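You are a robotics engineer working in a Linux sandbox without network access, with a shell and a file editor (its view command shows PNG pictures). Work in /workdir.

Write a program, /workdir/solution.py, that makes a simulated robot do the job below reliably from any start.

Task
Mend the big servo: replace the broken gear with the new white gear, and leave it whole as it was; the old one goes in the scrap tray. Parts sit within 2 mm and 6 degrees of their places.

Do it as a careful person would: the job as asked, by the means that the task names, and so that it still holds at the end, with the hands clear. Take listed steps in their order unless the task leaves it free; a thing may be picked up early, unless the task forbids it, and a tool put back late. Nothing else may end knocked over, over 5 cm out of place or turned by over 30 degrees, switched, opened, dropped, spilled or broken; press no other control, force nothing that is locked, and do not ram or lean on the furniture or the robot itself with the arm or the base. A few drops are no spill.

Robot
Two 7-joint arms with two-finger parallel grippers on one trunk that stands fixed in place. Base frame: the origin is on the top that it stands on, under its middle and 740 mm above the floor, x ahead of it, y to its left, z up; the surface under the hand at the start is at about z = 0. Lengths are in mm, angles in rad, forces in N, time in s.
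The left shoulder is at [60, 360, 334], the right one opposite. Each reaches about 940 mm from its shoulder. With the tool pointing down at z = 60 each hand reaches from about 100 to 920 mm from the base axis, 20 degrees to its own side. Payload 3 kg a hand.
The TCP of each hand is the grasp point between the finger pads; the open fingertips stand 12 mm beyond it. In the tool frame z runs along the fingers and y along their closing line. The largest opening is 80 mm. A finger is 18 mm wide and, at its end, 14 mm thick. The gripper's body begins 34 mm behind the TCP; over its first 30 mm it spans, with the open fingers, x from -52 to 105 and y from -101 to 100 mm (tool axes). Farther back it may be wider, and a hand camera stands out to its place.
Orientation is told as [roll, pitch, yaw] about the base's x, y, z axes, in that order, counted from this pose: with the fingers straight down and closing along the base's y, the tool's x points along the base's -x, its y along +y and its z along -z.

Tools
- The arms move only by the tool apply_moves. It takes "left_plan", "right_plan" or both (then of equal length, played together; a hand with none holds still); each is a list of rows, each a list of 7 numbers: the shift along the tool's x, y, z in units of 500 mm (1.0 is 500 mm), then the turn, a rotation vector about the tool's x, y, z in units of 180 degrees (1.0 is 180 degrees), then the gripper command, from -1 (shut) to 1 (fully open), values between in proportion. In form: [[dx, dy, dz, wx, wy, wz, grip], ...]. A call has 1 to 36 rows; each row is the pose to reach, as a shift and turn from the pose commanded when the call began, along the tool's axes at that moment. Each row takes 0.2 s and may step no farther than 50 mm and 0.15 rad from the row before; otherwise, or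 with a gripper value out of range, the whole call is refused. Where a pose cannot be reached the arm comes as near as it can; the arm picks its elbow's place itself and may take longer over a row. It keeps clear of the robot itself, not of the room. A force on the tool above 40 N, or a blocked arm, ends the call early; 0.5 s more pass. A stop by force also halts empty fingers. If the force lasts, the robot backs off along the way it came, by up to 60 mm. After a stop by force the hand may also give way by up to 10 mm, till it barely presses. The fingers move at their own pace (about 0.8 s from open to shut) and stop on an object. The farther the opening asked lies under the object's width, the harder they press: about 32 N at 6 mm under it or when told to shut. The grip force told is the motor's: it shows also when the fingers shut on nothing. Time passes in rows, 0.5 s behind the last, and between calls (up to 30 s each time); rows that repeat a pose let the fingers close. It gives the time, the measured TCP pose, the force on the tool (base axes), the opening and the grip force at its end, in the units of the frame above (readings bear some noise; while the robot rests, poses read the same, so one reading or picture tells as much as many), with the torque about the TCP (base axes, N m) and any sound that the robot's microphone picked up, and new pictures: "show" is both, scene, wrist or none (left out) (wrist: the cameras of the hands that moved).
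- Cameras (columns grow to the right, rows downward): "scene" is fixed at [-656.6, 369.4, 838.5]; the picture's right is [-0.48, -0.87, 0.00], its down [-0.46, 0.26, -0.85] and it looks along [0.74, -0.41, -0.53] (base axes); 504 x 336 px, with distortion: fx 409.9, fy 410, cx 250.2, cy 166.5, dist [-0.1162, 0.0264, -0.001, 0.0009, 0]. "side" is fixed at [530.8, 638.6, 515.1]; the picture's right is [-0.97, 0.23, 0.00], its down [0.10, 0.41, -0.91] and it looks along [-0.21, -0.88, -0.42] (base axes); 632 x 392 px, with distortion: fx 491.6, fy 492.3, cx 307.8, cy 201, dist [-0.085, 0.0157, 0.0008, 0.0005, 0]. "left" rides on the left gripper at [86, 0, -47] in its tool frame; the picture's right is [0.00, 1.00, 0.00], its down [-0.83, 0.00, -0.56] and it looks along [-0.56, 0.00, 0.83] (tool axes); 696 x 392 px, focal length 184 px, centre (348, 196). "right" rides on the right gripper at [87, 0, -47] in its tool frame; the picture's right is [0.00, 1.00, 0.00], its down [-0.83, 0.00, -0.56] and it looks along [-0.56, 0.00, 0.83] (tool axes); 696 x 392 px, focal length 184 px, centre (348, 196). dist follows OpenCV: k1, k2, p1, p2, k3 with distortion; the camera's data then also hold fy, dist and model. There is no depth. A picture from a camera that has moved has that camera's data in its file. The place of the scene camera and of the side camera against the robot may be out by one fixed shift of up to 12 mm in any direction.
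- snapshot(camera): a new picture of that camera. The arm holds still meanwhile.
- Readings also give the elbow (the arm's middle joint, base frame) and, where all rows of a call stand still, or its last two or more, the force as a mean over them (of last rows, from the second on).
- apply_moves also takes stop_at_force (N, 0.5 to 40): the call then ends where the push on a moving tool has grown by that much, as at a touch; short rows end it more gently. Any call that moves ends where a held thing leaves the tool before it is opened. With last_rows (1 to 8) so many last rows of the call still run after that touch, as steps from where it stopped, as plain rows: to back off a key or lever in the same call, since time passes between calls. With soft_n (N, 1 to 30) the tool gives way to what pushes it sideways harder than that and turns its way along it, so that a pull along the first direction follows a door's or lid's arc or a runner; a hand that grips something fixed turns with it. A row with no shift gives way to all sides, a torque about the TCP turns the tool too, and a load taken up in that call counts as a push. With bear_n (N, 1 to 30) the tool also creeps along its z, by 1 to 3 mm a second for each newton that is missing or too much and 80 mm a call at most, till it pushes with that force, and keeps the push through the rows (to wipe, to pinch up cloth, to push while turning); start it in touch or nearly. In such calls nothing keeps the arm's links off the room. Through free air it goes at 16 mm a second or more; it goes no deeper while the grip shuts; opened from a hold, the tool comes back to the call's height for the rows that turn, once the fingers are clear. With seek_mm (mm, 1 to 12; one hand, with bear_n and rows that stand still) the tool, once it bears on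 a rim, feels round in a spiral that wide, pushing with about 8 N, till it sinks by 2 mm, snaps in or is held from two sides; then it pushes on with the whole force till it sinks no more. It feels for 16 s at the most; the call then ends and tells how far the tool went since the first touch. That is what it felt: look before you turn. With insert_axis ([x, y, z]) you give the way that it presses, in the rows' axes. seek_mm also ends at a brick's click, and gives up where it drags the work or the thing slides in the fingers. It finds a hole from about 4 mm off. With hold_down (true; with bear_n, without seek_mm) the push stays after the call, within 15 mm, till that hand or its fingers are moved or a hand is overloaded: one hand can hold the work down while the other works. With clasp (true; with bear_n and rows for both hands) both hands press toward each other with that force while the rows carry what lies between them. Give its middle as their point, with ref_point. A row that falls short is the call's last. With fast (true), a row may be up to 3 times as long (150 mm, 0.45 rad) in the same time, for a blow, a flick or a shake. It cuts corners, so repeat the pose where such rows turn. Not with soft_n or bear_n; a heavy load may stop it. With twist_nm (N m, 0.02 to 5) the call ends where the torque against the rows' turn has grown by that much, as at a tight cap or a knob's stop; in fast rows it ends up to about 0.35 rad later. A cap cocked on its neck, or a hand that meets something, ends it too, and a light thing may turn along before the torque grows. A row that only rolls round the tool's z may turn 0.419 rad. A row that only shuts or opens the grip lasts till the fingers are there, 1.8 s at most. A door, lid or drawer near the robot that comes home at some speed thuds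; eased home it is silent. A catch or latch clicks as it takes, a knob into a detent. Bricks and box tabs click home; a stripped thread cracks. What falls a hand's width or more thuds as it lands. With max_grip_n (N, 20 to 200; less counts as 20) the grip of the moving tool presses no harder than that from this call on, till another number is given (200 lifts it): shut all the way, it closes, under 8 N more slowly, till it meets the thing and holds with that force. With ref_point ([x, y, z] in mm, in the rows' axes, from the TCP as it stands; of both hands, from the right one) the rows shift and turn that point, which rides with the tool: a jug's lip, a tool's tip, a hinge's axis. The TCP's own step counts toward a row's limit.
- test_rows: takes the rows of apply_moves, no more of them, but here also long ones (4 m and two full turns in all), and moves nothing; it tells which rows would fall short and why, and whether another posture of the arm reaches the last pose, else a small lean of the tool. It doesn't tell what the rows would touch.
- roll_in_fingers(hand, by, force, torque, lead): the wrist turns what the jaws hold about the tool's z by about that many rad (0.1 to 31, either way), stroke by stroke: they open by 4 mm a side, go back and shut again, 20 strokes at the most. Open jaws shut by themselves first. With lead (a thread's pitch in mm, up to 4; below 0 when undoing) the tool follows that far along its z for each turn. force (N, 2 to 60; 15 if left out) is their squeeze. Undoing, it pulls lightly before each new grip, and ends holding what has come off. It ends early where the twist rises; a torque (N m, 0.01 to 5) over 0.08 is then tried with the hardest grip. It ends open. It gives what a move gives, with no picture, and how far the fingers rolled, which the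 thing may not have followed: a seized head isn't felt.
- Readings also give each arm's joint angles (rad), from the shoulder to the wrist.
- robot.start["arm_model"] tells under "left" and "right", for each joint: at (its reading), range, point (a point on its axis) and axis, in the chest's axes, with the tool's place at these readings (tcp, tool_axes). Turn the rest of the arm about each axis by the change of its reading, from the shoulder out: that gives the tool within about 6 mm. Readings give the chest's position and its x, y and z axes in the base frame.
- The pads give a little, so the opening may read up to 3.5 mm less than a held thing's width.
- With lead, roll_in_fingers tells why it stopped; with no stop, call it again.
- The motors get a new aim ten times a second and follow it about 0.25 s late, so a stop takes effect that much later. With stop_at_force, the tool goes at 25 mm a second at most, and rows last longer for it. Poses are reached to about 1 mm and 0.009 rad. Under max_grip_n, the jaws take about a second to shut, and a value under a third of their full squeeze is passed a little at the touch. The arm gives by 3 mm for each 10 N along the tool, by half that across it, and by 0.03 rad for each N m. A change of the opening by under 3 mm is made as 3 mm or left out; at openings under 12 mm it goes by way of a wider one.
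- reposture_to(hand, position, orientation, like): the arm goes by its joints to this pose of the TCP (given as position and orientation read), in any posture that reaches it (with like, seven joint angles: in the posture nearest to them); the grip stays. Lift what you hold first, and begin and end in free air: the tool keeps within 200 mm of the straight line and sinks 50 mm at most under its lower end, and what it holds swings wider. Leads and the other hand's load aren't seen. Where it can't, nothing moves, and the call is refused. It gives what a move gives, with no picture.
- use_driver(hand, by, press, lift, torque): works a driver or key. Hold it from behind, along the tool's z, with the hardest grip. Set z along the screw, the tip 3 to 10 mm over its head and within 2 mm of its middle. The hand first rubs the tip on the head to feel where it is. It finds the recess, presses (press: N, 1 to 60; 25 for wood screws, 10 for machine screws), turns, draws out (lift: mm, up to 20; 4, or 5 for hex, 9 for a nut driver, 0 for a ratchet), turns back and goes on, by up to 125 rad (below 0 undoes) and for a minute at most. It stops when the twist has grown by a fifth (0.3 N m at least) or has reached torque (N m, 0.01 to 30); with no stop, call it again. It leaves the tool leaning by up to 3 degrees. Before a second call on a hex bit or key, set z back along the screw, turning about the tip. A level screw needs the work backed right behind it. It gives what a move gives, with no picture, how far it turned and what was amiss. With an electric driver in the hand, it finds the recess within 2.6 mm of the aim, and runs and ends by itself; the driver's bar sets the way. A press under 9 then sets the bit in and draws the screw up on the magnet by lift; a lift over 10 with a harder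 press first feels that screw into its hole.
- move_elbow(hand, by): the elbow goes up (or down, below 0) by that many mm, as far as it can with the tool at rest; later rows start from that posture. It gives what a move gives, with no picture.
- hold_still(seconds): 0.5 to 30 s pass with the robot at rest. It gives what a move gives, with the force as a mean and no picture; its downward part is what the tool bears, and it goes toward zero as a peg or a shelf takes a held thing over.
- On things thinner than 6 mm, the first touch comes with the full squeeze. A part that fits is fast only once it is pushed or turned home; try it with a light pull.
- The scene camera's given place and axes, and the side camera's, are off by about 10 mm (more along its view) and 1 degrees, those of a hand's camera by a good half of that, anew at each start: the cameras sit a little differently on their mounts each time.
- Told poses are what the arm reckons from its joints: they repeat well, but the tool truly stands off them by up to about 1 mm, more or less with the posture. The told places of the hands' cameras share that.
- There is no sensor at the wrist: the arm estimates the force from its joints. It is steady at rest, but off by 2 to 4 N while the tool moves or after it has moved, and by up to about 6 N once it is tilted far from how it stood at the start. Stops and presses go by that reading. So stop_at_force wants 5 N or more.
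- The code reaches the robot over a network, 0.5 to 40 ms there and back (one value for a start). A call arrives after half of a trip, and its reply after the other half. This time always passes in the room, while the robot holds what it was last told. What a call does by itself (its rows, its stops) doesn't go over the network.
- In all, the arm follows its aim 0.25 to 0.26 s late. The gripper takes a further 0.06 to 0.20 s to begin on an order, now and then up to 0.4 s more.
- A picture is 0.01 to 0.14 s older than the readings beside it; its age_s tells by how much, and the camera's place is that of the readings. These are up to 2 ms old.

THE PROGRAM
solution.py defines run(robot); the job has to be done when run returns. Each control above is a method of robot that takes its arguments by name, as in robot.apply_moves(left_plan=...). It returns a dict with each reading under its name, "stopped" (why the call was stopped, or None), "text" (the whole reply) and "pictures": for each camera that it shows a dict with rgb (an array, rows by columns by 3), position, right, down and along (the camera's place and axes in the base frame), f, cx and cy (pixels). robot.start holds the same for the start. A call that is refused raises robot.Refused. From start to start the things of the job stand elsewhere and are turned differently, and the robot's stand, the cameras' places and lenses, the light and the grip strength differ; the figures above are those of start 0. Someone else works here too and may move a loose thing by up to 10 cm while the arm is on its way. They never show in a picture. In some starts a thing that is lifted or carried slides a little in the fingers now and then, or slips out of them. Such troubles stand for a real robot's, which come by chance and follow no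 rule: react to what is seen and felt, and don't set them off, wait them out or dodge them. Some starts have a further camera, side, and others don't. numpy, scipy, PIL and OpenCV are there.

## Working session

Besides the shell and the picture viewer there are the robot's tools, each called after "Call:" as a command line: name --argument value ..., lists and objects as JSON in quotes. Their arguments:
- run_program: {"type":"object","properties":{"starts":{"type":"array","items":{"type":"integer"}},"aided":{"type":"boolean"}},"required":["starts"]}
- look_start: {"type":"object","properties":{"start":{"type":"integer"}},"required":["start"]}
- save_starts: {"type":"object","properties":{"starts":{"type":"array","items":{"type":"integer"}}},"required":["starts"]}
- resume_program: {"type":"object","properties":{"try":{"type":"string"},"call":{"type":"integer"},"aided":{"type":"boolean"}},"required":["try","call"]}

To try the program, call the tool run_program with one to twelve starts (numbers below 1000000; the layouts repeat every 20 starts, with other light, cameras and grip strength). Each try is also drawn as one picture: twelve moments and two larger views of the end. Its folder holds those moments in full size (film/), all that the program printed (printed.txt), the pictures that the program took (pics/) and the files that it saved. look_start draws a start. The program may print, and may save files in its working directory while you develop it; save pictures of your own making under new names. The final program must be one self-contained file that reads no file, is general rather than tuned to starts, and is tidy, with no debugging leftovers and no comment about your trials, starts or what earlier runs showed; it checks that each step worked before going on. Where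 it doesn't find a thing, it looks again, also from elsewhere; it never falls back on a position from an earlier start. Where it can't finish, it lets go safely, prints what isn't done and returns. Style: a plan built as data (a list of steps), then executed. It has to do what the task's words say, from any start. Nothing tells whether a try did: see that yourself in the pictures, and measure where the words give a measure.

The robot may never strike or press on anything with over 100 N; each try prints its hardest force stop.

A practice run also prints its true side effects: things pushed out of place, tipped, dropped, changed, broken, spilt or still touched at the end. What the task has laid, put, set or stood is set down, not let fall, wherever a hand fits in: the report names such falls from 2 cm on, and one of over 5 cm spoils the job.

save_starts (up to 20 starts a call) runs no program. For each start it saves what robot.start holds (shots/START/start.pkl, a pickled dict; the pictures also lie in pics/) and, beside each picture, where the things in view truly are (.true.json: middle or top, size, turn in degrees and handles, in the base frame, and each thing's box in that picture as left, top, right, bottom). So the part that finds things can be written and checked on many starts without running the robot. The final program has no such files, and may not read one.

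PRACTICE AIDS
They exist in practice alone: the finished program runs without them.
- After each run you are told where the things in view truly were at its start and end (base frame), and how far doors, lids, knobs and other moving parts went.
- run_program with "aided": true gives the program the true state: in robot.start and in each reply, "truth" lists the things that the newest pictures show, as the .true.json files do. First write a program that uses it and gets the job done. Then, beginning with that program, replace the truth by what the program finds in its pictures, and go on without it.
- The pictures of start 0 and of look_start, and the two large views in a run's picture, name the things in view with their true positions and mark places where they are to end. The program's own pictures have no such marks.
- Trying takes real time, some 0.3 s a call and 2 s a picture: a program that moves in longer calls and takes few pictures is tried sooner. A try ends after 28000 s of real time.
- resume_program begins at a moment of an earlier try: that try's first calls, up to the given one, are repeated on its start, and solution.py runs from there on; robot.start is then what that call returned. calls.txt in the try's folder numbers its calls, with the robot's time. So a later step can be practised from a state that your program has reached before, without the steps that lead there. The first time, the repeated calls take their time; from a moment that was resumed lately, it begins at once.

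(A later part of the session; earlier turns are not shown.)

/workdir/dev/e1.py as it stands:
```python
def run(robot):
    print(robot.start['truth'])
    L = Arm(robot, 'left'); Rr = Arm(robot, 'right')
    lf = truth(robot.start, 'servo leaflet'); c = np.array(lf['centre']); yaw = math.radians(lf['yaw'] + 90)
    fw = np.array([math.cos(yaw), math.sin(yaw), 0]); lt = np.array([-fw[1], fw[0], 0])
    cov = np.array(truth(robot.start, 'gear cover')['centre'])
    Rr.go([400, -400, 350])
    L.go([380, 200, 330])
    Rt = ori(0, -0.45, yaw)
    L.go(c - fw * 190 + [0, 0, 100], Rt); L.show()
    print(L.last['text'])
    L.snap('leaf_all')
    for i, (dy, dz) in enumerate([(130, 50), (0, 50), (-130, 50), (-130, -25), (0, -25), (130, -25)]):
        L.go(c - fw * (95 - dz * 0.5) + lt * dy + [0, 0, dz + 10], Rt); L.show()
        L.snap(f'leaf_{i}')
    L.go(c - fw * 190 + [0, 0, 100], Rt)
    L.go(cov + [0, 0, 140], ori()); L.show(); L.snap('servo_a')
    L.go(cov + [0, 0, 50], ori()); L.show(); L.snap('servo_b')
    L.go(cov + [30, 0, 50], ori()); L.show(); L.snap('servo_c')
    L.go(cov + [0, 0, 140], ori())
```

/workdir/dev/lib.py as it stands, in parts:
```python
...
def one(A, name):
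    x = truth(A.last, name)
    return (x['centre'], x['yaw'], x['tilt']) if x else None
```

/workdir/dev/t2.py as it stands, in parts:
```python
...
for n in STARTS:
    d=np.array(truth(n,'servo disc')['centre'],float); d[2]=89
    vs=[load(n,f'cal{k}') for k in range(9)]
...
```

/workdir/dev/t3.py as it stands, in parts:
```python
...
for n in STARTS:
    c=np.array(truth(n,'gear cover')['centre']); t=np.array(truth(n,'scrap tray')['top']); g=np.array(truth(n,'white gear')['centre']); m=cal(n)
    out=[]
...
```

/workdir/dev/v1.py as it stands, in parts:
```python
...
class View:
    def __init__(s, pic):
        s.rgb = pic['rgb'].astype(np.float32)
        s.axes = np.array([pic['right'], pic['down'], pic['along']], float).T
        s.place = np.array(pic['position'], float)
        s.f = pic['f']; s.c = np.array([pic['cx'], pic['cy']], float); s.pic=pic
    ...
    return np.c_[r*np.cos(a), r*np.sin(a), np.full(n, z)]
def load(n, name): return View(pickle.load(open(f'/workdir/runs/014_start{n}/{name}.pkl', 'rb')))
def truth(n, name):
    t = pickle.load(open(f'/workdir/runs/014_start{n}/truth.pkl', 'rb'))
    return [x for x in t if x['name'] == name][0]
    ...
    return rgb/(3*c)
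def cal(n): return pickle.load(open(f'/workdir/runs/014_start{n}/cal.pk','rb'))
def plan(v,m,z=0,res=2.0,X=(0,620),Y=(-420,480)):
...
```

View /workdir/v/a.png

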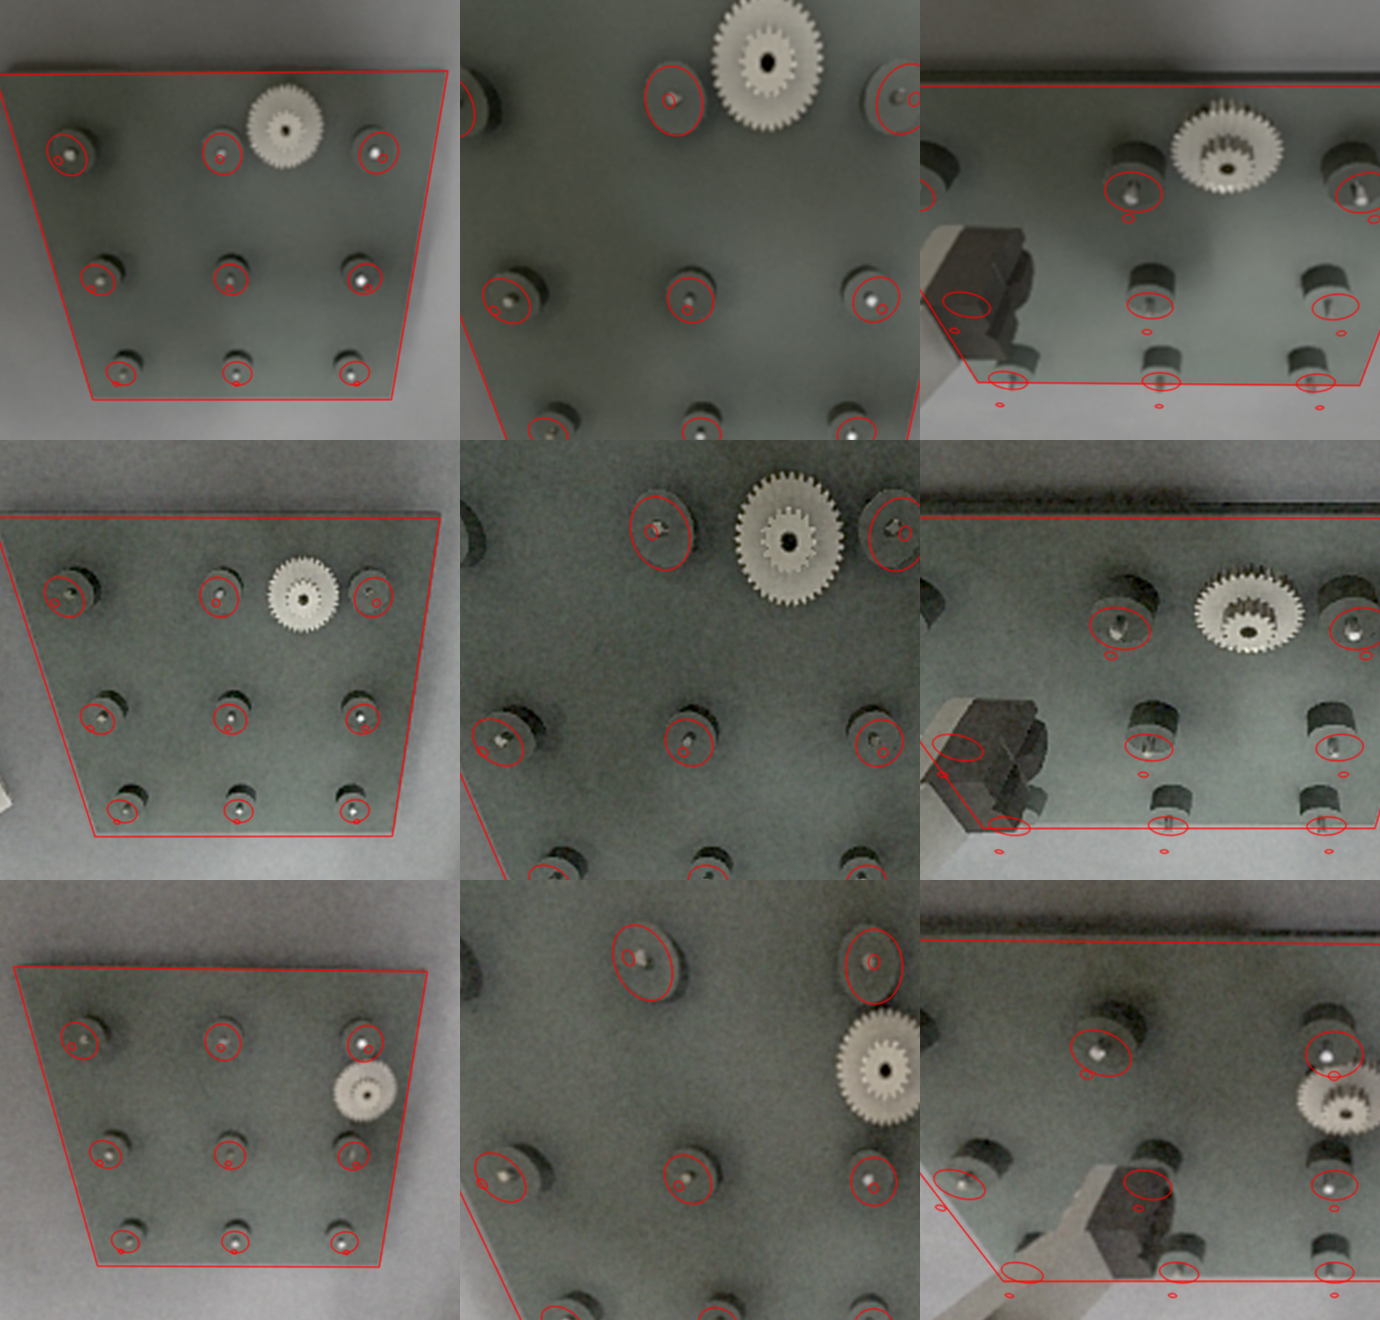

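```bash
cd /workdir && cat > src/a_head.py <<'E'
"""Mend the big servo: swap its broken gear for the new white one.

Lengths are in mm, angles in rad, forces in N. A pose is (x, y, z, tilt about x, tilt about y, yaw)
of the middle of a thing's underside; a hand's aim is (position, axes) of its tool.
"""
import math
from dataclasses import dataclass

import cv2
import numpy as np
from scipy.optimize import least_squares
from scipy.spatial.transform import Rotation

X, Y, Z, TILT_X, TILT_Y, YAW = range(6)
UP = np.array([0.0, 0.0, 1.0])


class Trouble(Exception):
    """A step cannot be finished."""


# ---------------------------------------------------------------- shapes

def turn(x=0.0, y=0.0, z=0.0):
    return Rotation.from_rotvec([x, y, z]).as_matrix()


def wrap(angle):
    return (angle + math.pi) % (2 * math.pi) - math.pi


def level_pose(x, y, z=0.0, yaw=0.0):
    return np.array([x, y, z, 0.0, 0.0, yaw])


def axes_of(pose):
    return turn(pose[TILT_X], pose[TILT_Y]) @ turn(z=pose[YAW])


def placed(points, pose):
    return points @ axes_of(pose).T + pose[:3]


def rings(radius, *heights, count=48):
    angle = np.linspace(0, 2 * math.pi, count, endpoint=False)
    return np.vstack([np.c_[radius * np.cos(angle), radius * np.sin(angle), np.full(count, z)] for z in heights])


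def corners(length, width, *heights):
    return np.array([[i * length / 2, j * width / 2, z] for z in heights for i in (-1, 1) for j in (-1, 1)])


def slab(length, width, height, pitch=6.0):
    x, y = (np.linspace(-side / 2, side / 2, math.ceil(side / pitch) + 1) for side in (length, width))
    return np.array([[i, j, height] for i in x for j in y])


def rounded(length, width, radius, height):
    return np.vstack([rings(radius, 0, count=16) + c for c in corners(length - 2 * radius, width - 2 * radius, height)])


def frame(length, width, height):
    points = slab(length, width, height, 4.0)
    return points[(np.abs(points[:, 0]) > length / 2 - 1) | (np.abs(points[:, 1]) > width / 2 - 1)]


E
cat > src/b_hand.py <<'E'
# ---------------------------------------------------------------- the hands

TOOL_DOWN = np.diag([-1.0, 1.0, -1.0])
FINGERTIP = 12.0        # beyond the tool's point
GRIP_FORCE = 30


def pointing(yaw, lean=0.0):
    """Tool axes that close across the given yaw; a lean above 0 lifts the camera's side."""
    return turn(z=yaw) @ turn(y=lean) @ TOOL_DOWN


def yaw_of(axes):
    return math.atan2(-axes[0, 1], axes[1, 1])


class Hand:
    """One arm with its gripper and its camera."""

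    def __init__(self, robot, side):
        self.robot, self.side, self.reply = robot, side, robot.start
        self.outward = 1 if side == "left" else -1
        self.shoulder = np.array(robot.start["arm_model"][side]["point"][0][:2])
        self.opening = min(80.0, self.width)
        self.aim = self.position, self.axes
        self.mount = np.zeros(6)    # shift and turn of the camera from its told place
        self.heard = ""

    @property
    def position(self):
        return np.array(self.reply[self.side + "_position"], float)

    @property
    def axes(self):
        return Rotation.from_euler("xyz", self.reply[self.side + "_orientation"]).as_matrix() @ TOOL_DOWN

    @property
    def force(self):
        return np.array(self.reply[self.side + "_contact_force"], float)

    @property
    def width(self):
        return self.reply[self.side + "_gripper_width"]

    def polar(self, position, axes):
        """Radius and bearing from the shoulder, height, and the wrist's turn from the middle of its range."""
        x, y = position[:2] - self.shoulder
        bearing = math.atan2(y, x)
        return np.array([math.hypot(x, y), bearing, position[2],
                         wrap(yaw_of(axes) - bearing + self.outward * math.pi / 4)])

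    def comfortable(self, position, axes):
        radius, _, _, wrist = self.polar(position - 180 * axes[:, 2], axes)
        return 280 < radius < 740 and abs(wrist) < 2.55

    def path(self, start, goal, step=40.0, swing=0.13):
        """Aims on the way to the goal: round the shoulder, and never past the wrist's stop."""
        first = self.polar(*start)
        change = self.polar(*goal) - first
        spin = change[1] + change[3]
        tip = Rotation.from_matrix(turn(z=-spin) @ goal[1] @ start[1].T).as_rotvec()
        length = math.hypot(change[0], change[2], change[1] * (first[0] + max(change[0], 0)))
        count = max(1, math.ceil(length / step), math.ceil((abs(spin) + np.linalg.norm(tip)) / swing))
        aims = []
        for share in np.arange(1, count + 1) / count:
            radius, bearing, z, _ = first + share * change
            position = np.r_[self.shoulder + radius * np.array([math.cos(bearing), math.sin(bearing)]), z]
            aims.append((position, turn(z=share * spin) @ turn(*share * tip) @ start[1]))
        return aims

    def rows(self, aims):
        position, axes = self.aim
        rows = [[*(p - position) @ axes / 500, *Rotation.from_matrix(axes.T @ a).as_rotvec() / math.pi,
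                 self.opening / 40 - 1] for p, a in aims]
        return {self.side + "_plan": np.array(rows).tolist()}

    def reaches(self, *goals):
        aims = [self.aim]
        for goal in goals:
            aims += self.path(aims[-1], goal, step=150.0, swing=0.9)
        try:
            return "every row is in reach" in self.robot.test_rows(**self.rows(aims[1:]))["text"]
        except self.robot.Refused:
            return False

    def move(self, position, axes=None, step=40.0, **limits):
        """Go to an aim. False if the arm was stopped or fell short."""
        aims = self.path(self.aim, (position, self.aim[1] if axes is None else axes), step)
        self.heard = ""
        for first in range(0, len(aims), 22):
            batch = aims[first:first + 22]
            self.reply = self.robot.apply_moves(**self.rows(batch), **limits)
            self.heard += self.reply["text"]
            if self.reply["stopped"] or "out of reach" in self.reply["text"] \
                    or np.linalg.norm(batch[-1][0] - self.position) > 14:
                self.aim = self.position, self.axes
                return False
            self.aim = batch[-1]
        return True

    def rise(self, by, step=15.0):
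        return self.move(self.aim[0] + by * UP, step=step)

    def settle(self, position, axes, step=3.0):
        """Go to an aim in free air, and make up for what the joints stick."""
        arrived = self.move(self.aim[0] + position - self.position, axes @ self.axes.T @ self.aim[1], step)
        for _ in range(4):
            miss = position - self.position
            if not arrived or (np.abs(miss[:2]).max() < 0.2 and abs(miss[2]) < 0.4):
                break
            arrived = self.move(self.aim[0] + 0.8 * miss)
        return arrived

    def set_jaws(self, opening):
        self.opening = opening
        self.reply = self.robot.apply_moves(**self.rows([self.aim] * 3), max_grip_n=GRIP_FORCE)
        if self.reply["stopped"]:
            self.aim = self.position, self.axes

    def look(self):
        return View(self.robot.snapshot(camera=self.side)["pictures"][self.side], self)


E
cat > src/c_vision.py <<'E'
# ---------------------------------------------------------------- seeing

COMPASS = rings(1.0, 0)[:, :2]


def balanced(rgb):
    """The picture with the colour of its largest plain area, the table, made grey."""
    pixels = rgb[::6, ::6].reshape(-1, 3).astype(float)
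    pixels = pixels[pixels.sum(1) > 90]
    shares = pixels / pixels.sum(1, keepdims=True)
    cast = np.median(shares, 0)
    for spread in (0.03, 0.015):
        cast = shares[np.abs(shares - cast).max(1) < spread].mean(0)
    return (rgb / (3 * cast)).astype(np.float32)


@dataclass(frozen=True)
class Tint:
    hue: float          # degrees
    spread: float
    saturation: float   # the least that counts
    blur: float = 0.4   # pixels

    def strength(self, rgb, zoom=1):
        """How strongly each pixel shows the colour; 0 where it does not."""
        smooth = cv2.GaussianBlur(rgb, (0, 0), self.blur * zoom)
        hue, saturation, value = cv2.split(cv2.cvtColor(np.maximum(smooth, 1), cv2.COLOR_RGB2HSV))
        match = np.clip(2 - 2 * np.abs((hue - self.hue + 180) % 360 - 180) / self.spread, 0, 1)
        return np.where(saturation * match > self.saturation, saturation * value * match, 0).astype(np.float32)


RED, BLUE, BRASS = Tint(-8, 22, 0.2), Tint(225, 45, 0.25), Tint(43, 18, 0.3)
ORANGE, GREEN = Tint(20, 12, 0.4), Tint(130, 60, 0.045, blur=1.5)


class View:
    """A picture of a hand's camera, with what is needed to relate it to the room."""

    def __init__(self, picture, hand):
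        self.rgb, self.hand = balanced(picture["rgb"]), hand
        self.told_place = np.array(picture["position"], float)
        self.told_axes = np.array([picture["right"], picture["down"], picture["along"]], float).T
        self.focal, self.centre = picture["f"], np.array([picture["cx"], picture["cy"]], float)
        self.size = np.array(self.rgb.shape[1::-1])

    def camera(self):
        mount = self.hand.mount
        return self.told_place + self.told_axes @ mount[:3], self.told_axes @ turn(*mount[3:])

    def project(self, points):
        place, axes = self.camera()
        seen = (points - place) @ axes
        return self.centre + self.focal * seen[..., :2] / np.maximum(seen[..., 2:], 1e-3)

    def lifted(self, xy, z):
        """The point at height z that hides the given point of the table."""
        place = self.camera()[0]
        return xy + (place[:2] - xy) * z / place[2]

    def sample(self, points):
        """The colours at a grid of points; black outside the picture."""
        pixels = self.project(points).astype(np.float32)
        return cv2.remap(self.rgb, pixels[..., 0], pixels[..., 1], cv2.INTER_LINEAR)

    def outline(self, points, tint, slack):
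        """How far the patch of a colour near these points extends in each direction; NaN where it is cut off."""
        expected = self.project(points)
        low = np.clip(expected.min(0) - slack, 0, self.size).astype(int)
        high = np.clip(expected.max(0) + slack, 0, self.size).astype(int)
        if (high - low).min() < 8:
            return None
        zoom = 3
        crop = cv2.resize(self.rgb[low[1]:high[1], low[0]:high[0]], None, fx=zoom, fy=zoom,
                          interpolation=cv2.INTER_CUBIC)
        strength = tint.strength(crop, zoom)
        mask = strength > 0.45 * cv2.dilate(strength, np.ones((4 * zoom + 1,) * 2))
        mask = cv2.morphologyEx(mask.astype(np.uint8), cv2.MORPH_OPEN, np.ones((2 * zoom - 1,) * 2))
        edges = cv2.findContours(mask, cv2.RETR_EXTERNAL, cv2.CHAIN_APPROX_NONE)[0]
        area = cv2.contourArea(cv2.convexHull(expected.astype(np.float32))) * zoom ** 2
        edges = [(edge[:, 0] + 0.5) / zoom - 0.5 + low for edge in edges if cv2.contourArea(edge) > 0.3 * area]
        if not edges:
            return None
        edge = min(edges, key=lambda e: np.linalg.norm(e.mean(0) - expected.mean(0)))
        extent = edge @ COMPASS.T
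        farthest = edge[extent.argmax(0)]
        whole = (farthest > low + 1).all(1) & (farthest < high - 2).all(1)
        return np.where(whole, extent.max(0), np.nan) if whole.mean() > 0.4 else None

    def misfit(self, points, outline):
        return ((self.project(points) @ COMPASS.T).max(0) - outline)[~np.isnan(outline)]


def fit_pose(sightings, shape, guess, free):
    """The pose in which a shape fills the sighted outlines best, and the pixels that are left over."""
    pose = guess.copy()

    def misfit(values):
        pose[list(free)] = values[1:]
        points = placed(shape, pose)
        return np.concatenate([view.misfit(points, outline) + values[0] for view, outline in sightings]
                              + [values[:1]])

    best = least_squares(misfit, np.r_[0.0, guess[list(free)]], loss="soft_l1", f_scale=0.4, x_scale="jac").x
    return pose, float(np.abs(misfit(best)).mean())


def fit_mount(hand, sightings, shape, guess):
    """Set the camera's mount so that all sightings agree on one upright shape; gives its pose and the misfit."""
    pose = guess.copy()

    def misfit(values):
        hand.mount, pose[:2] = values[:6], values[6:8]
        points = placed(shape, pose)
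        leash = values[:6] / [15, 15, 25, 0.015, 0.015, 0.015]
        return np.concatenate([view.misfit(points, outline) + values[8] for view, outline in sightings]
                              + [leash, values[8:]])

    best = least_squares(misfit, np.r_[hand.mount, guess[:2], 0.0], loss="soft_l1", f_scale=0.4, x_scale="jac").x
    return pose, float(np.abs(misfit(best)).mean())


CELL = 2.0
TABLE = np.stack(np.meshgrid(np.arange(20, 640, CELL), np.arange(-480, 440, CELL), [0.0], indexing="ij"), -1)[:, :, 0]


def patches(mask, least, most):
    """The patches of a mask over TABLE that have a fitting area, largest first, each as its points."""
    count, labels, stats, _ = cv2.connectedComponentsWithStats(mask.astype(np.uint8))
    areas = stats[:, cv2.CC_STAT_AREA] * CELL ** 2
    order = [i for i in np.argsort(-areas) if i > 0 and least < areas[i] < most]
    return [TABLE[labels == i][:, :2] for i in order]


def box_round(points):
    """The level pose of the smallest rectangle round some points, its x along the longer side."""
    (x, y), (a, b), angle = cv2.minAreaRect(points.astype(np.float32))
    return level_pose(x, y, yaw=math.radians(angle if a > b else angle + 90))


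def find_leaflet(views):
    """The pose of the foot of the leaning leaflet, x pointing away: the best long step from table to paper."""
    along, across = np.meshgrid(np.arange(-480, 481, 4.0), np.arange(260, 660, 2.0))
    grid = np.stack([across, along, np.zeros_like(along)], -1)
    best_score, best = 0.2, None
    for yaw in np.radians(np.arange(-36, 36.1, 1.0)):
        points = placed(grid, level_pose(0, 0, yaw=yaw))
        steps = []
        for view in views:
            light = view.sample(points).mean(-1)
            step = np.log((np.roll(light, -2, 0) + 1) / (np.roll(light, 2, 0) + 1))
            steps.append(np.where(np.roll(light, 4, 0) > 0, np.clip(step, -0.45, 0.45), 0))
        score = cv2.blur(np.mean(steps, 0), (round(LEAFLET_WIDTH / 4), 3), borderType=cv2.BORDER_CONSTANT)[5:-5]
        row, column = np.unravel_index(score.argmax(), score.shape)
        if score[row, column] > best_score:
            best_score, best = score[row, column], level_pose(*points[row + 5, column, :2], yaw=yaw)
    return best


E
cat > dev/t4.py <<'E'
import pickle,time
for f in 'a_head b_hand c_vision'.split(): exec(open(f'/workdir/src/{f}.py').read())
LEAFLET_WIDTH=420
class H: pass
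def load(n,name,h): return View(pickle.load(open(f'/workdir/runs/014_start{n}/{name}.pkl','rb')),h)
def truth(n, name):
    t = pickle.load(open(f'/workdir/runs/014_start{n}/truth.pkl', 'rb'))
    return [x for x in t if x['name'] == name][0]
DISC=np.vstack([rings(17,4,10)])
TRAY=np.vstack([rounded(100,80,8,20),rounded(92,72,6,0)])
MAT=corners(160,150,6)
for n in [0,2,3,4,5,6,7,8,9,10,11,12]:
    h=H(); h.mount=np.zeros(6); t0=time.time()
    ov=[load(n,f'ov{k}',h) for k in range(3)]
    lf=find_leaflet(ov[:2])
    front=(TABLE-lf[:3])@axes_of(lf)[:,0]<-5
    ds=[]
    for v in ov:
        ps=patches((RED.strength(v.sample(TABLE))>0)&front,900,3500)
        ds.append(v.lifted(ps[0].mean(0),87) if ps else None)
    d=truth(n,'servo disc')['centre']
    pose=level_pose(*ds[0],79)
    si=[(v,v.outline(placed(DISC,pose),RED,25)) for v in ov]; si=[s for s in si if s[1] is not None]
    pose,e=fit_mount(h,si,DISC,pose)
    o=[f'{len(si)} {(pose[:2]-d[:2]).round(1)} {h.mount[:3].round(0)}']
    for k in (8,2,5,7,6,3,1):
        v=load(n,f'cal{k}',h); ol=v.outline(placed(DISC,pose),RED,30)
        if ol is not None: si.append((v,ol)); pose,e=fit_mount(h,si,DISC,pose)
    y=pickle.load(open(f'/workdir/runs/014_start{n}/cal.pk','rb'))
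    print(n,o,len(si),'e %.2f'%e,'dxy',(pose[:2]-y[6:8]).round(2),'dt',(h.mount[:3]-y[:3]).round(2),'dw',np.degrees(h.mount[3:]-y[3:6]).round(2))
    lf=find_leaflet(ov[:2]); front=(TABLE-lf[:3])@axes_of(lf)[:,0]<-5
    L=truth(n,'servo leaflet'); out=f'   leaflet {(lf[:2]+96*axes_of(lf)[:2,0]-L["centre"][:2]).round(0)} {np.degrees(lf[5])-90-L["yaw"]:.0f}'
    for name,tint,shape,lo,hi in (('tray',ORANGE,TRAY,4000,16000),('mat',GREEN,MAT,14000,34000)):
        ps=[p for v in ov for p in patches((tint.strength(v.sample(TABLE))>0)&front,lo,hi)[:1]]
        g=box_round(max(ps,key=len))
        si=[(v,v.outline(placed(shape,g),tint,12)) for v in ov]; si=[s for s in si if s[1] is not None]
        p,e=min((fit_pose(si,shape,g+[0,0,0,0,0,a],(X,Y,YAW)) for a in (0,math.pi/2)),key=lambda r:r[1])
        if name=='tray': T=truth(n,'scrap tray'); tp=T['top'][:2]; ty=T['yaw']
        else: tp=pose[:2]+[35,208]; ty=0
        out+=f' | {name} {len(ps)},{len(si)} {(p[:2]-tp).round(1)} {(np.degrees(p[5])-ty+90)%180-90:.1f} e {e:.2f}'
    print(out,'%.1fs'%(time.time()-t0))
E
python3 dev/t4.py
```

```text
0 ['3 [-0.6 -0. ] [-2.  7.  7.]'] 10 e 0.32 dxy [ 0.03 -0.17] dt [-0.35  0.09 -0.32] dw [0.02 0.21 0.  ]
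   leaflet [ 3. -2.] 0 | tray 3,3 [-0.1  1.1] -0.3 e 0.64 | mat 3,3 [-0.1 -1.3] -0.5 e 0.69 1.8s
2 ['3 [0.2 0.1] [ 1.  1. -3.]'] 10 e 0.42 dxy [ 0.14 -0.15] dt [-0.05 -0.34 -0.54] dw [-0.26 -0.01 -0.06]
   leaflet [ 1. -2.] 0 | tray 3,3 [-0.8 -0. ] -0.2 e 0.39 | mat 3,3 [-0.3 -1.2] -0.1 e 0.70 1.7s
3 ['3 [0.6 0.4] [1. 1. 7.]'] 10 e 0.33 dxy [ 0.13 -0.08] dt [ 0.28 -0.31  0.01] dw [-0.2  -0.23 -0.03]
   leaflet [ 4. -2.] 0 | tray 2,2 [-0.8  1.3] 0.3 e 0.41 | mat 3,3 [-1.1 -2.2] -0.6 e 0.65 1.7s
4 ['3 [ 1.  -0.4] [-5. -2.  7.]'] 10 e 0.45 dxy [ 0.04 -0.15] dt [-0.16 -0.08 -0.28] dw [-0.07  0.11  0.02]
   leaflet [3. 4.] 0 | tray 3,3 [ 0.8 -0.1] 0.3 e 0.31 | mat 3,3 [-0.4 -1.7] -0.0 e 0.65 1.6s
5 ['3 [ 1.9 -0.5] [-1.  2. -8.]'] 10 e 0.33 dxy [ 0.27 -0.21] dt [ 0.36  0.36 -0.36] dw [ 0.14 -0.27 -0.01]
   leaflet [ 3. -3.] 0 | tray 2,2 [1. 2.] -0.4 e 0.42 | mat 3,3 [-0.  -1.6] -0.6 e 0.93 1.5s
6 ['3 [1.5 0. ] [-1.  4. -4.]'] 10 e 0.33 dxy [ 0.08 -0.2 ] dt [-0.04 -0.13 -0.19] dw [-0.11  0.01 -0.  ]Traceback (most recent call last):
  File "/workdir/dev/t4.py", line 35, in <module>
    g=box_round(max(ps,key=len))
                ~~~^^^^^^^^^^^^
ValueError: max() iterable argument is empty
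```

```bash
cd /workdir && cat > dev/tl.py <<'E'
import pickle,time,glob
for f in 'a_head b_hand c_vision'.split(): exec(open(f'/workdir/src/{f}.py').read())
LEAFLET_WIDTH=420
class H: pass
def load(n,name,h): return View(pickle.load(open(f'/workdir/runs/014_start{n}/{name}.pkl','rb')),h)
def truth(n, name):
    t = pickle.load(open(f'/workdir/runs/014_start{n}/truth.pkl', 'rb'))
    return [x for x in t if x['name'] == name][0]
def hand(n):
    h=H(); h.mount=pickle.load(open(f'/workdir/runs/014_start{n}/cal.pk','rb'))[:6]; return h
STARTS=[0,2,3,4,5,6,7,8,9,10,11,12]
def save(ims,cols,name='a',sc=1):
    ims=[np.clip(i if i.ndim==3 else np.dstack([i]*3),0,255).astype(np.uint8) for i in ims]
    while len(ims)%cols: ims.append(np.zeros_like(ims[0]))
    im=np.vstack([np.hstack(ims[i:i+cols]) for i in range(0,len(ims),cols)])[:,:,::-1]
    cv2.imwrite(f'/workdir/v/{name}.png',cv2.resize(im,None,fx=sc,fy=sc,interpolation=cv2.INTER_AREA if sc<1 else cv2.INTER_CUBIC))
E
cat > dev/t5.py <<'E'
exec(open('/workdir/dev/tl.py').read())
ims=[]
for n in [6,7,9,10]:
    h=hand(n)
    for k in range(3):
        p=cv2.GaussianBlur(load(n,f'ov{k}',h).sample(TABLE),(0,0),1.2)
        g=(p[...,1]-(p[...,0]+p[...,2])/2)/(p.mean(-1)+10)
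        ims.append(100+1500*g)
save(ims,3)
E
python3 dev/t5.py
```

```text
(no output)
```

View /workdir/v/a.png

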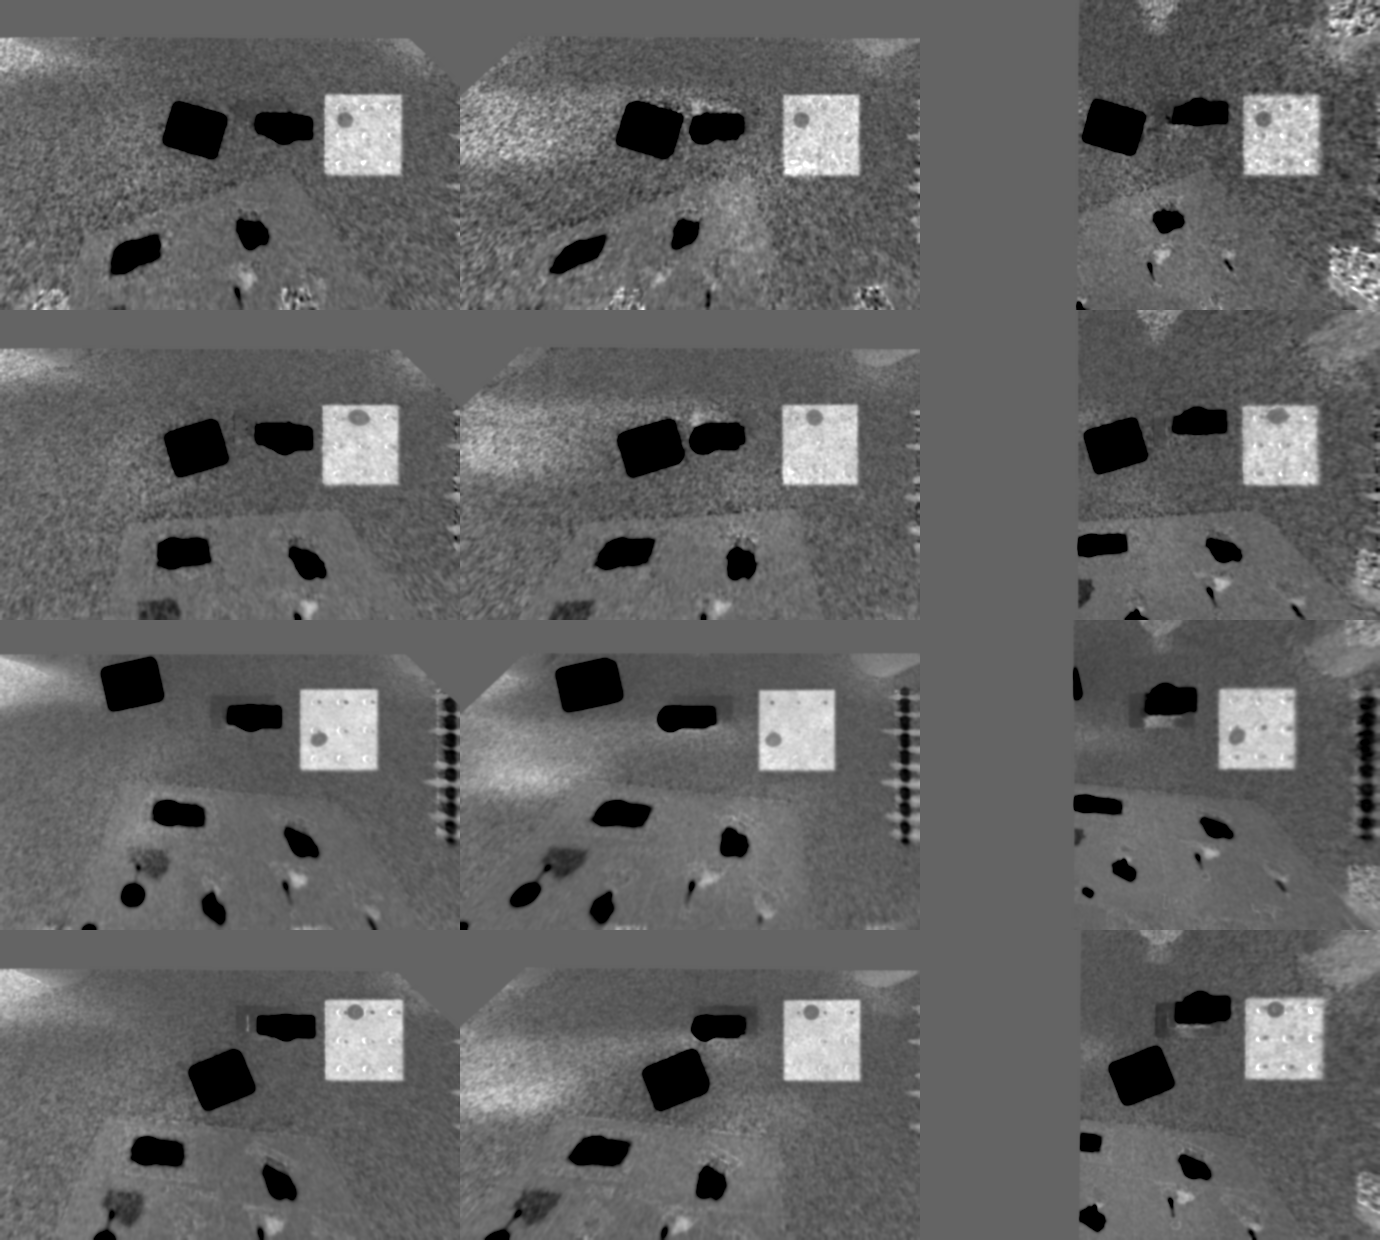

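```bash
cd /workdir && python3 - <<'E'
s=open('src/c_vision.py').read()
i=s.index('def find_leaflet')
s=s[:i]+'''def mean_over(views, feature, z=0.0):
    """A feature of the colours at height z over TABLE, averaged over the views that show each cell."""
    colours = [view.sample(TABLE + z * UP) for view in views]
    shown = [cv2.erode((c.sum(-1) > 0).astype(np.uint8), np.ones((3, 3))) for c in colours]
    total, count = sum(feature(c) * s for c, s in zip(colours, shown)), sum(shown)
    mean = total / np.maximum(count, 1)
    return np.where(count > 0, mean, np.median(mean[count > 0])).astype(np.float32)


def find_edges(image, depth, yaws, least):
    """The level pose at which a figure's edges step up most in an image over TABLE, or None.

    depth(x, y) tells how far a point lies inside the figure."""
    span = np.arange(-220, 221, CELL)
    offsets = np.stack(np.meshgrid(span, span, indexing="ij"), -1)
    best_score, best = least, None
    for yaw in yaws:
        inside = depth(*np.moveaxis(offsets @ turn(z=yaw)[:2, :2], -1, 0))
        kernel = inside * np.exp(-(inside / 4) ** 2)
        kernel = np.where(kernel > 0, kernel / kernel.clip(min=0).sum(), -kernel / kernel.clip(max=0).sum())
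        score = cv2.filter2D(image, -1, kernel, borderType=cv2.BORDER_REPLICATE)
        i, j = np.unravel_index(score.argmax(), score.shape)
        if score[i, j] > best_score:
            weights = np.exp(25 * (score / score[i, j] - 1))
            weights[np.linalg.norm(TABLE - TABLE[i, j], axis=-1) > 2 * CELL] = 0
            best_score, best = score[i, j], level_pose(*np.average(TABLE, (0, 1), weights)[:2], yaw=yaw)
    return best


def find_leaflet(views):
    """The foot of the leaning leaflet, x pointing away: a long step from the table to the paper."""
    light = mean_over(views, lambda rgb: np.log(rgb.mean(-1) + 10))
    return find_edges(light, lambda x, y: np.where(np.abs(y) < LEAFLET_WIDTH / 2, x, 0),
                      np.radians(np.arange(-40, 41, 1.0)), 0.15)


def find_mat(views):
    def greenness(rgb):
        return np.clip((rgb @ [-0.5, 1, -0.5]) / (rgb.mean(-1) + 10), -0.02, 0.1)

    return find_edges(mean_over(views, greenness, MAT_TOP),
                      lambda x, y: np.minimum(MAT_SIZE[0] / 2 - np.abs(x), MAT_SIZE[1] / 2 - np.abs(y)),
                      np.radians(np.arange(-90, 90, 1.5)), 0.03)


'''
s=s.replace("ORANGE, GREEN = Tint(20, 12, 0.4), Tint(130, 60, 0.045, blur=1.5)\n","").replace("RED, BLUE, BRASS = Tint(-8, 22, 0.2), Tint(225, 45, 0.25), Tint(43, 18, 0.3)","RED, BLUE, BRASS, ORANGE = Tint(-8, 22, 0.2), Tint(225, 45, 0.25), Tint(43, 18, 0.3), Tint(20, 12, 0.4)")
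s=s.replace("    blur: float = 0.4   # pixels\n","").replace("self.blur * zoom","0.4 * zoom")
open('src/c_vision.py','w').write(s)
E
cat > dev/t4.py <<'E'
exec(open('/workdir/dev/tl.py').read())
MAT_TOP=6; MAT_SIZE=(160,150)
DISC=np.vstack([rings(17,4,10)])
TRAY=np.vstack([rounded(100,80,8,20),rounded(92,72,6,0)])
for n in STARTS:
    h=H(); h.mount=np.zeros(6); t0=time.time()
    ov=[load(n,f'ov{k}',h) for k in range(3)]
    lf=find_leaflet(ov)
    front=(TABLE-lf[:3])@axes_of(lf)[:,0]<-5
    ds=[]
    for v in ov:
        ps=patches((RED.strength(v.sample(TABLE))>0)&front,900,3500)
        ds.append(v.lifted(ps[0].mean(0),87) if ps else None)
    d=truth(n,'servo disc')['centre']
    pose=level_pose(*ds[0],79)
    si=[(v,v.outline(placed(DISC,pose),RED,25)) for v in ov]; si=[s for s in si if s[1] is not None]
    pose,e=fit_mount(h,si,DISC,pose)
    o=[f'{len(si)} {(pose[:2]-d[:2]).round(1)} {h.mount[:3].round(0)}']
    for k in (8,2,5,7,6,3,1):
        v=load(n,f'cal{k}',h); ol=v.outline(placed(DISC,pose),RED,30)
        if ol is not None: si.append((v,ol)); pose,e=fit_mount(h,si,DISC,pose)
    y=pickle.load(open(f'/workdir/runs/014_start{n}/cal.pk','rb'))
    print(n,o,len(si),'e %.2f'%e,'dxy',(pose[:2]-y[6:8]).round(2),'dt',(h.mount[:3]-y[:3]).round(2),'dw',np.degrees(h.mount[3:]-y[3:6]).round(2))
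    lf=find_leaflet(ov); front=(TABLE-lf[:3])@axes_of(lf)[:,0]<-5
    L=truth(n,'servo leaflet'); out=f'   leaflet {(lf[:2]+96*axes_of(lf)[:2,0]-L["centre"][:2]).round(0)} {np.degrees(lf[5])-90-L["yaw"]:.0f}'
    for name,tint,shape,lo,hi in (('tray',ORANGE,TRAY,4000,16000),):
        ps=[p for v in ov for p in patches((tint.strength(v.sample(TABLE))>0)&front,lo,hi)[:1]]
        g=box_round(max(ps,key=len))
        si=[(v,v.outline(placed(shape,g),tint,12)) for v in ov]; si=[s for s in si if s[1] is not None]
        p,e=min((fit_pose(si,shape,g+[0,0,0,0,0,a],(X,Y,YAW)) for a in (0,math.pi/2)),key=lambda r:r[1])
        T=truth(n,'scrap tray'); tp=T['top'][:2]; ty=T['yaw']
        out+=f' | {name} {len(ps)},{len(si)} {(p[:2]-tp).round(1)} {(np.degrees(p[5])-ty+90)%180-90:.1f} e {e:.2f}'
    m=find_mat(ov); out+=f' | mat {(m[:2]-pose[:2]-[35,208]).round(1)} {np.degrees(m[5]):.1f}'
    print(out,'%.1fs'%(time.time()-t0))
E
python3 dev/t4.py
```

```text
0 ['3 [-0.6 -0. ] [-2.  7.  7.]'] 10 e 0.32 dxy [ 0.03 -0.17] dt [-0.35  0.09 -0.32] dw [0.02 0.21 0.  ]
   leaflet [ 3. -1.] 0 | tray 3,3 [-0.1  1.1] -0.3 e 0.64 | mat [-0.4 -1.7] 0.0 2.6s
2 ['3 [0.2 0.1] [ 1.  1. -3.]'] 10 e 0.42 dxy [ 0.14 -0.15] dt [-0.05 -0.34 -0.54] dw [-0.26 -0.01 -0.06]
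   leaflet [ 3. -3.] 0 | tray 3,3 [-0.8 -0. ] -0.2 e 0.39 | mat [-0.4 -1.9] 0.0 2.5sTraceback (most recent call last):
  File "/workdir/dev/t4.py", line 15, in <module>
    pose=level_pose(*ds[0],79)
TypeError: Value after * must be an iterable, not NoneType
```

```bash
cd /workdir && cat > dev/t5.py <<'E'
exec(open('/workdir/dev/tl.py').read())
ims=[]
for n in [3,4,5,11]:
    h=H(); h.mount=np.zeros(6)
    ov=[load(n,f'ov{k}',h) for k in range(3)]
    lf=find_leaflet(ov); print(n,lf, truth(n,'servo leaflet'))
    light = mean_over(ov, lambda rgb: np.log(rgb.mean(-1) + 10))
    ims.append((light-3.8)*150)
save(ims,2)
E
python3 dev/t5.py
```

```text
3 [ 71.92266038 436.32375079   0.           0.           0.
   0.        ] {'name': 'servo leaflet', 'centre': [535.0, 104.0, 133.0], 'size': [420.0, 193.0, 265.0], 'yaw': -81.0, 'tilt': 0, 'foot_top_z': [0.0, 265.0]}
4 [ 4.56042376e+02  1.25924238e+02  0.00000000e+00  0.00000000e+00
  0.00000000e+00 -2.61799388e-01] {'name': 'servo leaflet', 'centre': [544.0, 106.0, 133.0], 'size': [420.0, 193.0, 265.0], 'yaw': -105.0, 'tilt': 0, 'foot_top_z': [0.0, 265.0]}
5 [ 4.38033163e+02 -3.59174877e+01  0.00000000e+00  0.00000000e+00
  0.00000000e+00 -2.61799388e-01] {'name': 'servo leaflet', 'centre': [531.0, -56.0, 133.0], 'size': [420.0, 193.0, 265.0], 'yaw': -104.0, 'tilt': 0, 'foot_top_z': [0.0, 265.0]}
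11 [ 4.20158601e+02 -6.61444884e+01  0.00000000e+00  0.00000000e+00
  0.00000000e+00 -1.74532925e-01] {'name': 'servo leaflet', 'centre': [519.0, -68.0, 133.0], 'size': [420.0, 193.0, 265.0], 'yaw': -101.0, 'tilt': 0, 'foot_top_z': [0.0, 265.0]}
```

View /workdir/v/a.png

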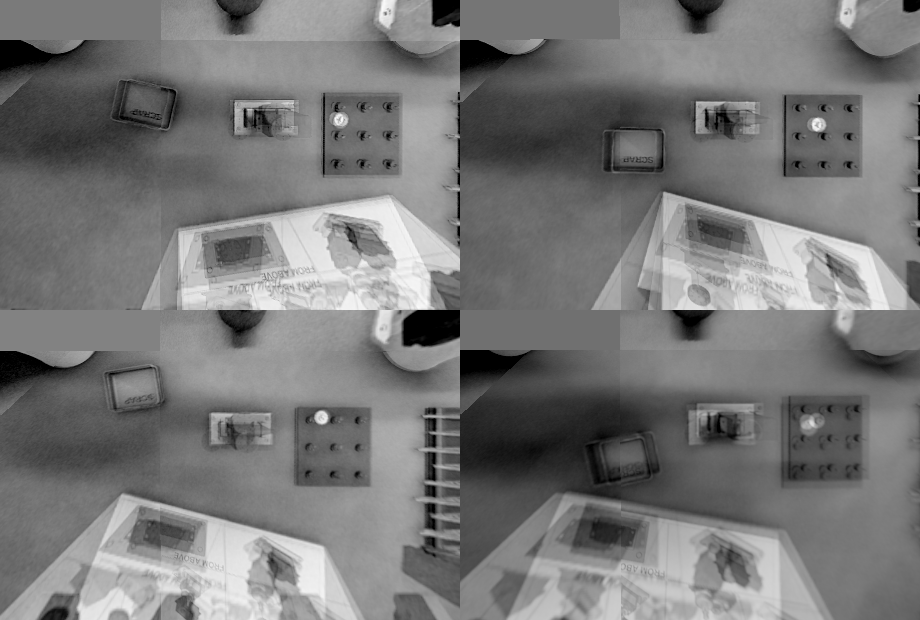

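```bash
cd /workdir && python3 - <<'E'
s=open('src/c_vision.py').read()
s=s.replace("""        score = cv2.filter2D(image, -1, kernel, borderType=cv2.BORDER_REPLICATE)
""","""        score = cv2.filter2D(image, -1, kernel, borderType=cv2.BORDER_CONSTANT)
        score[:30] = score[-30:] = 0
""")
s=s.replace("""averaged over the views that show each cell.\"\"\"""","""averaged over the views, less its usual value.\"\"\"""")
s=s.replace("return np.where(count > 0, mean, np.median(mean[count > 0])).astype(np.float32)","return np.where(count > 0, mean - np.median(mean[count > 0]), 0).astype(np.float32)")
open('src/c_vision.py','w').write(s)
E
python3 dev/t4.py
```

```text
0 ['3 [-0.6 -0. ] [-2.  7.  7.]'] 10 e 0.32 dxy [ 0.03 -0.17] dt [-0.35  0.09 -0.32] dw [0.02 0.21 0.  ]
   leaflet [ 3. -1.] 0 | tray 3,3 [-0.1  1.1] -0.3 e 0.64 | mat [-0.4 -1.7] 0.0 2.0s
2 ['3 [0.2 0.1] [ 1.  1. -3.]'] 10 e 0.42 dxy [ 0.14 -0.15] dt [-0.05 -0.34 -0.54] dw [-0.26 -0.01 -0.06]
   leaflet [ 3. -3.] 0 | tray 3,3 [-0.8 -0. ] -0.2 e 0.39 | mat [-0.4 -1.9] 0.0 2.0s
3 ['3 [0.6 0.4] [1. 1. 7.]'] 10 e 0.33 dxy [ 0.13 -0.08] dt [ 0.28 -0.31  0.01] dw [-0.2  -0.23 -0.03]
   leaflet [2. 5.] 0 | tray 2,2 [-0.8  1.3] 0.3 e 0.41 | mat [-0.9 -3.3] 0.0 2.0s
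4 ['3 [ 1.  -0.4] [-5. -2.  7.]'] 10 e 0.45 dxy [ 0.04 -0.15] dt [-0.16 -0.08 -0.28] dw [-0.07  0.11  0.02]
   leaflet [3. 1.] 0 | tray 3,3 [ 0.8 -0.1] 0.3 e 0.31 | mat [-0.6 -2.1] 0.0 2.0s
5 ['3 [ 1.9 -0.5] [-1.  2. -8.]'] 10 e 0.33 dxy [ 0.27 -0.21] dt [ 0.36  0.36 -0.36] dw [ 0.14 -0.27 -0.01]
   leaflet [4. 1.] 0 | tray 2,2 [1. 2.] -0.4 e 0.42 | mat [ 0.1 -1.3] 0.0 2.0s
6 ['3 [1.5 0. ] [-1.  4. -4.]'] 10 e 0.33 dxy [ 0.08 -0.2 ] dt [-0.04 -0.13 -0.19] dw [-0.11  0.01 -0.  ]
   leaflet [ 5. -7.] 0 | tray 3,3 [0.9 0.8] -0.2 e 0.42 | mat [-0.8 -2.4] 0.0 2.0s
7 ['3 [ 1.7 -1.1] [-11.   1.   3.]'] 10 e 0.36 dxy [ 0.26 -0.1 ] dt [-1.03  0.32  0.16] dw [0.07 0.47 0.02]
   leaflet [ 3. -6.] 1 | tray 3,3 [ 0.  -0.8] 0.2 e 0.65 | mat [-1.7 -2.8] 0.0 2.5s
8 ['3 [-0.  -0.2] [-8. -9.  3.]'] 10 e 0.36 dxy [ 0.12 -0.28] dt [-0.76 -0.01 -0.12] dw [-0.08  0.39  0.04]
   leaflet [ 2. -2.] 0 | tray 3,3 [-0.4  0.2] 0.6 e 0.45 | mat [-1.9 -2.3] 0.0 4.0s
9 ['3 [ 0.7 -0.2] [ 0. -2. -7.]'] 10 e 0.36 dxy [ 0.31 -0.21] dt [ 0.49  0.25 -0.09] dw [ 0.05 -0.36  0.03]
   leaflet [1. 0.] 0 | tray 2,2 [0.6 1. ] 0.3 e 0.58 | mat [ 0.2 -2.1] 0.0 4.0s
10 ['3 [0.2 0.1] [-7.  1.  3.]'] 10 e 0.38 dxy [ 0.33 -0.16] dt [ 0.08  0.53 -0.13] dw [ 0.25 -0.17 -0.09]
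   leaflet [2. 3.] 0 | tray 3,3 [0.  0.4] 0.3 e 0.43 | mat [-0.2 -2.4] 0.0 4.3s
11 ['3 [ 0.6 -0. ] [-2.  3. 26.]'] 10 e 0.50 dxy [-0.06 -0.1 ] dt [-0.19 -0.19 -0.35] dw [-0.21  0.18  0.08]
   leaflet [3. 4.] 0 | tray 3,2 [-1.3 -0.7] 0.3 e 0.34 | mat [-0.5 -2.4] 0.0 3.9s
12 ['3 [ 0.9 -0.7] [-4. -1.  9.]'] 10 e 0.42 dxy [ 0.38 -0.23] dt [0.65 0.39 0.04] dw [ 0.16 -0.56 -0.1 ]
   leaflet [3. 2.] 0 | tray 3,3 [ 0.1 -0.9] -0.5 e 0.33 | mat [-0.4 -2.1] 0.0 4.1s
```

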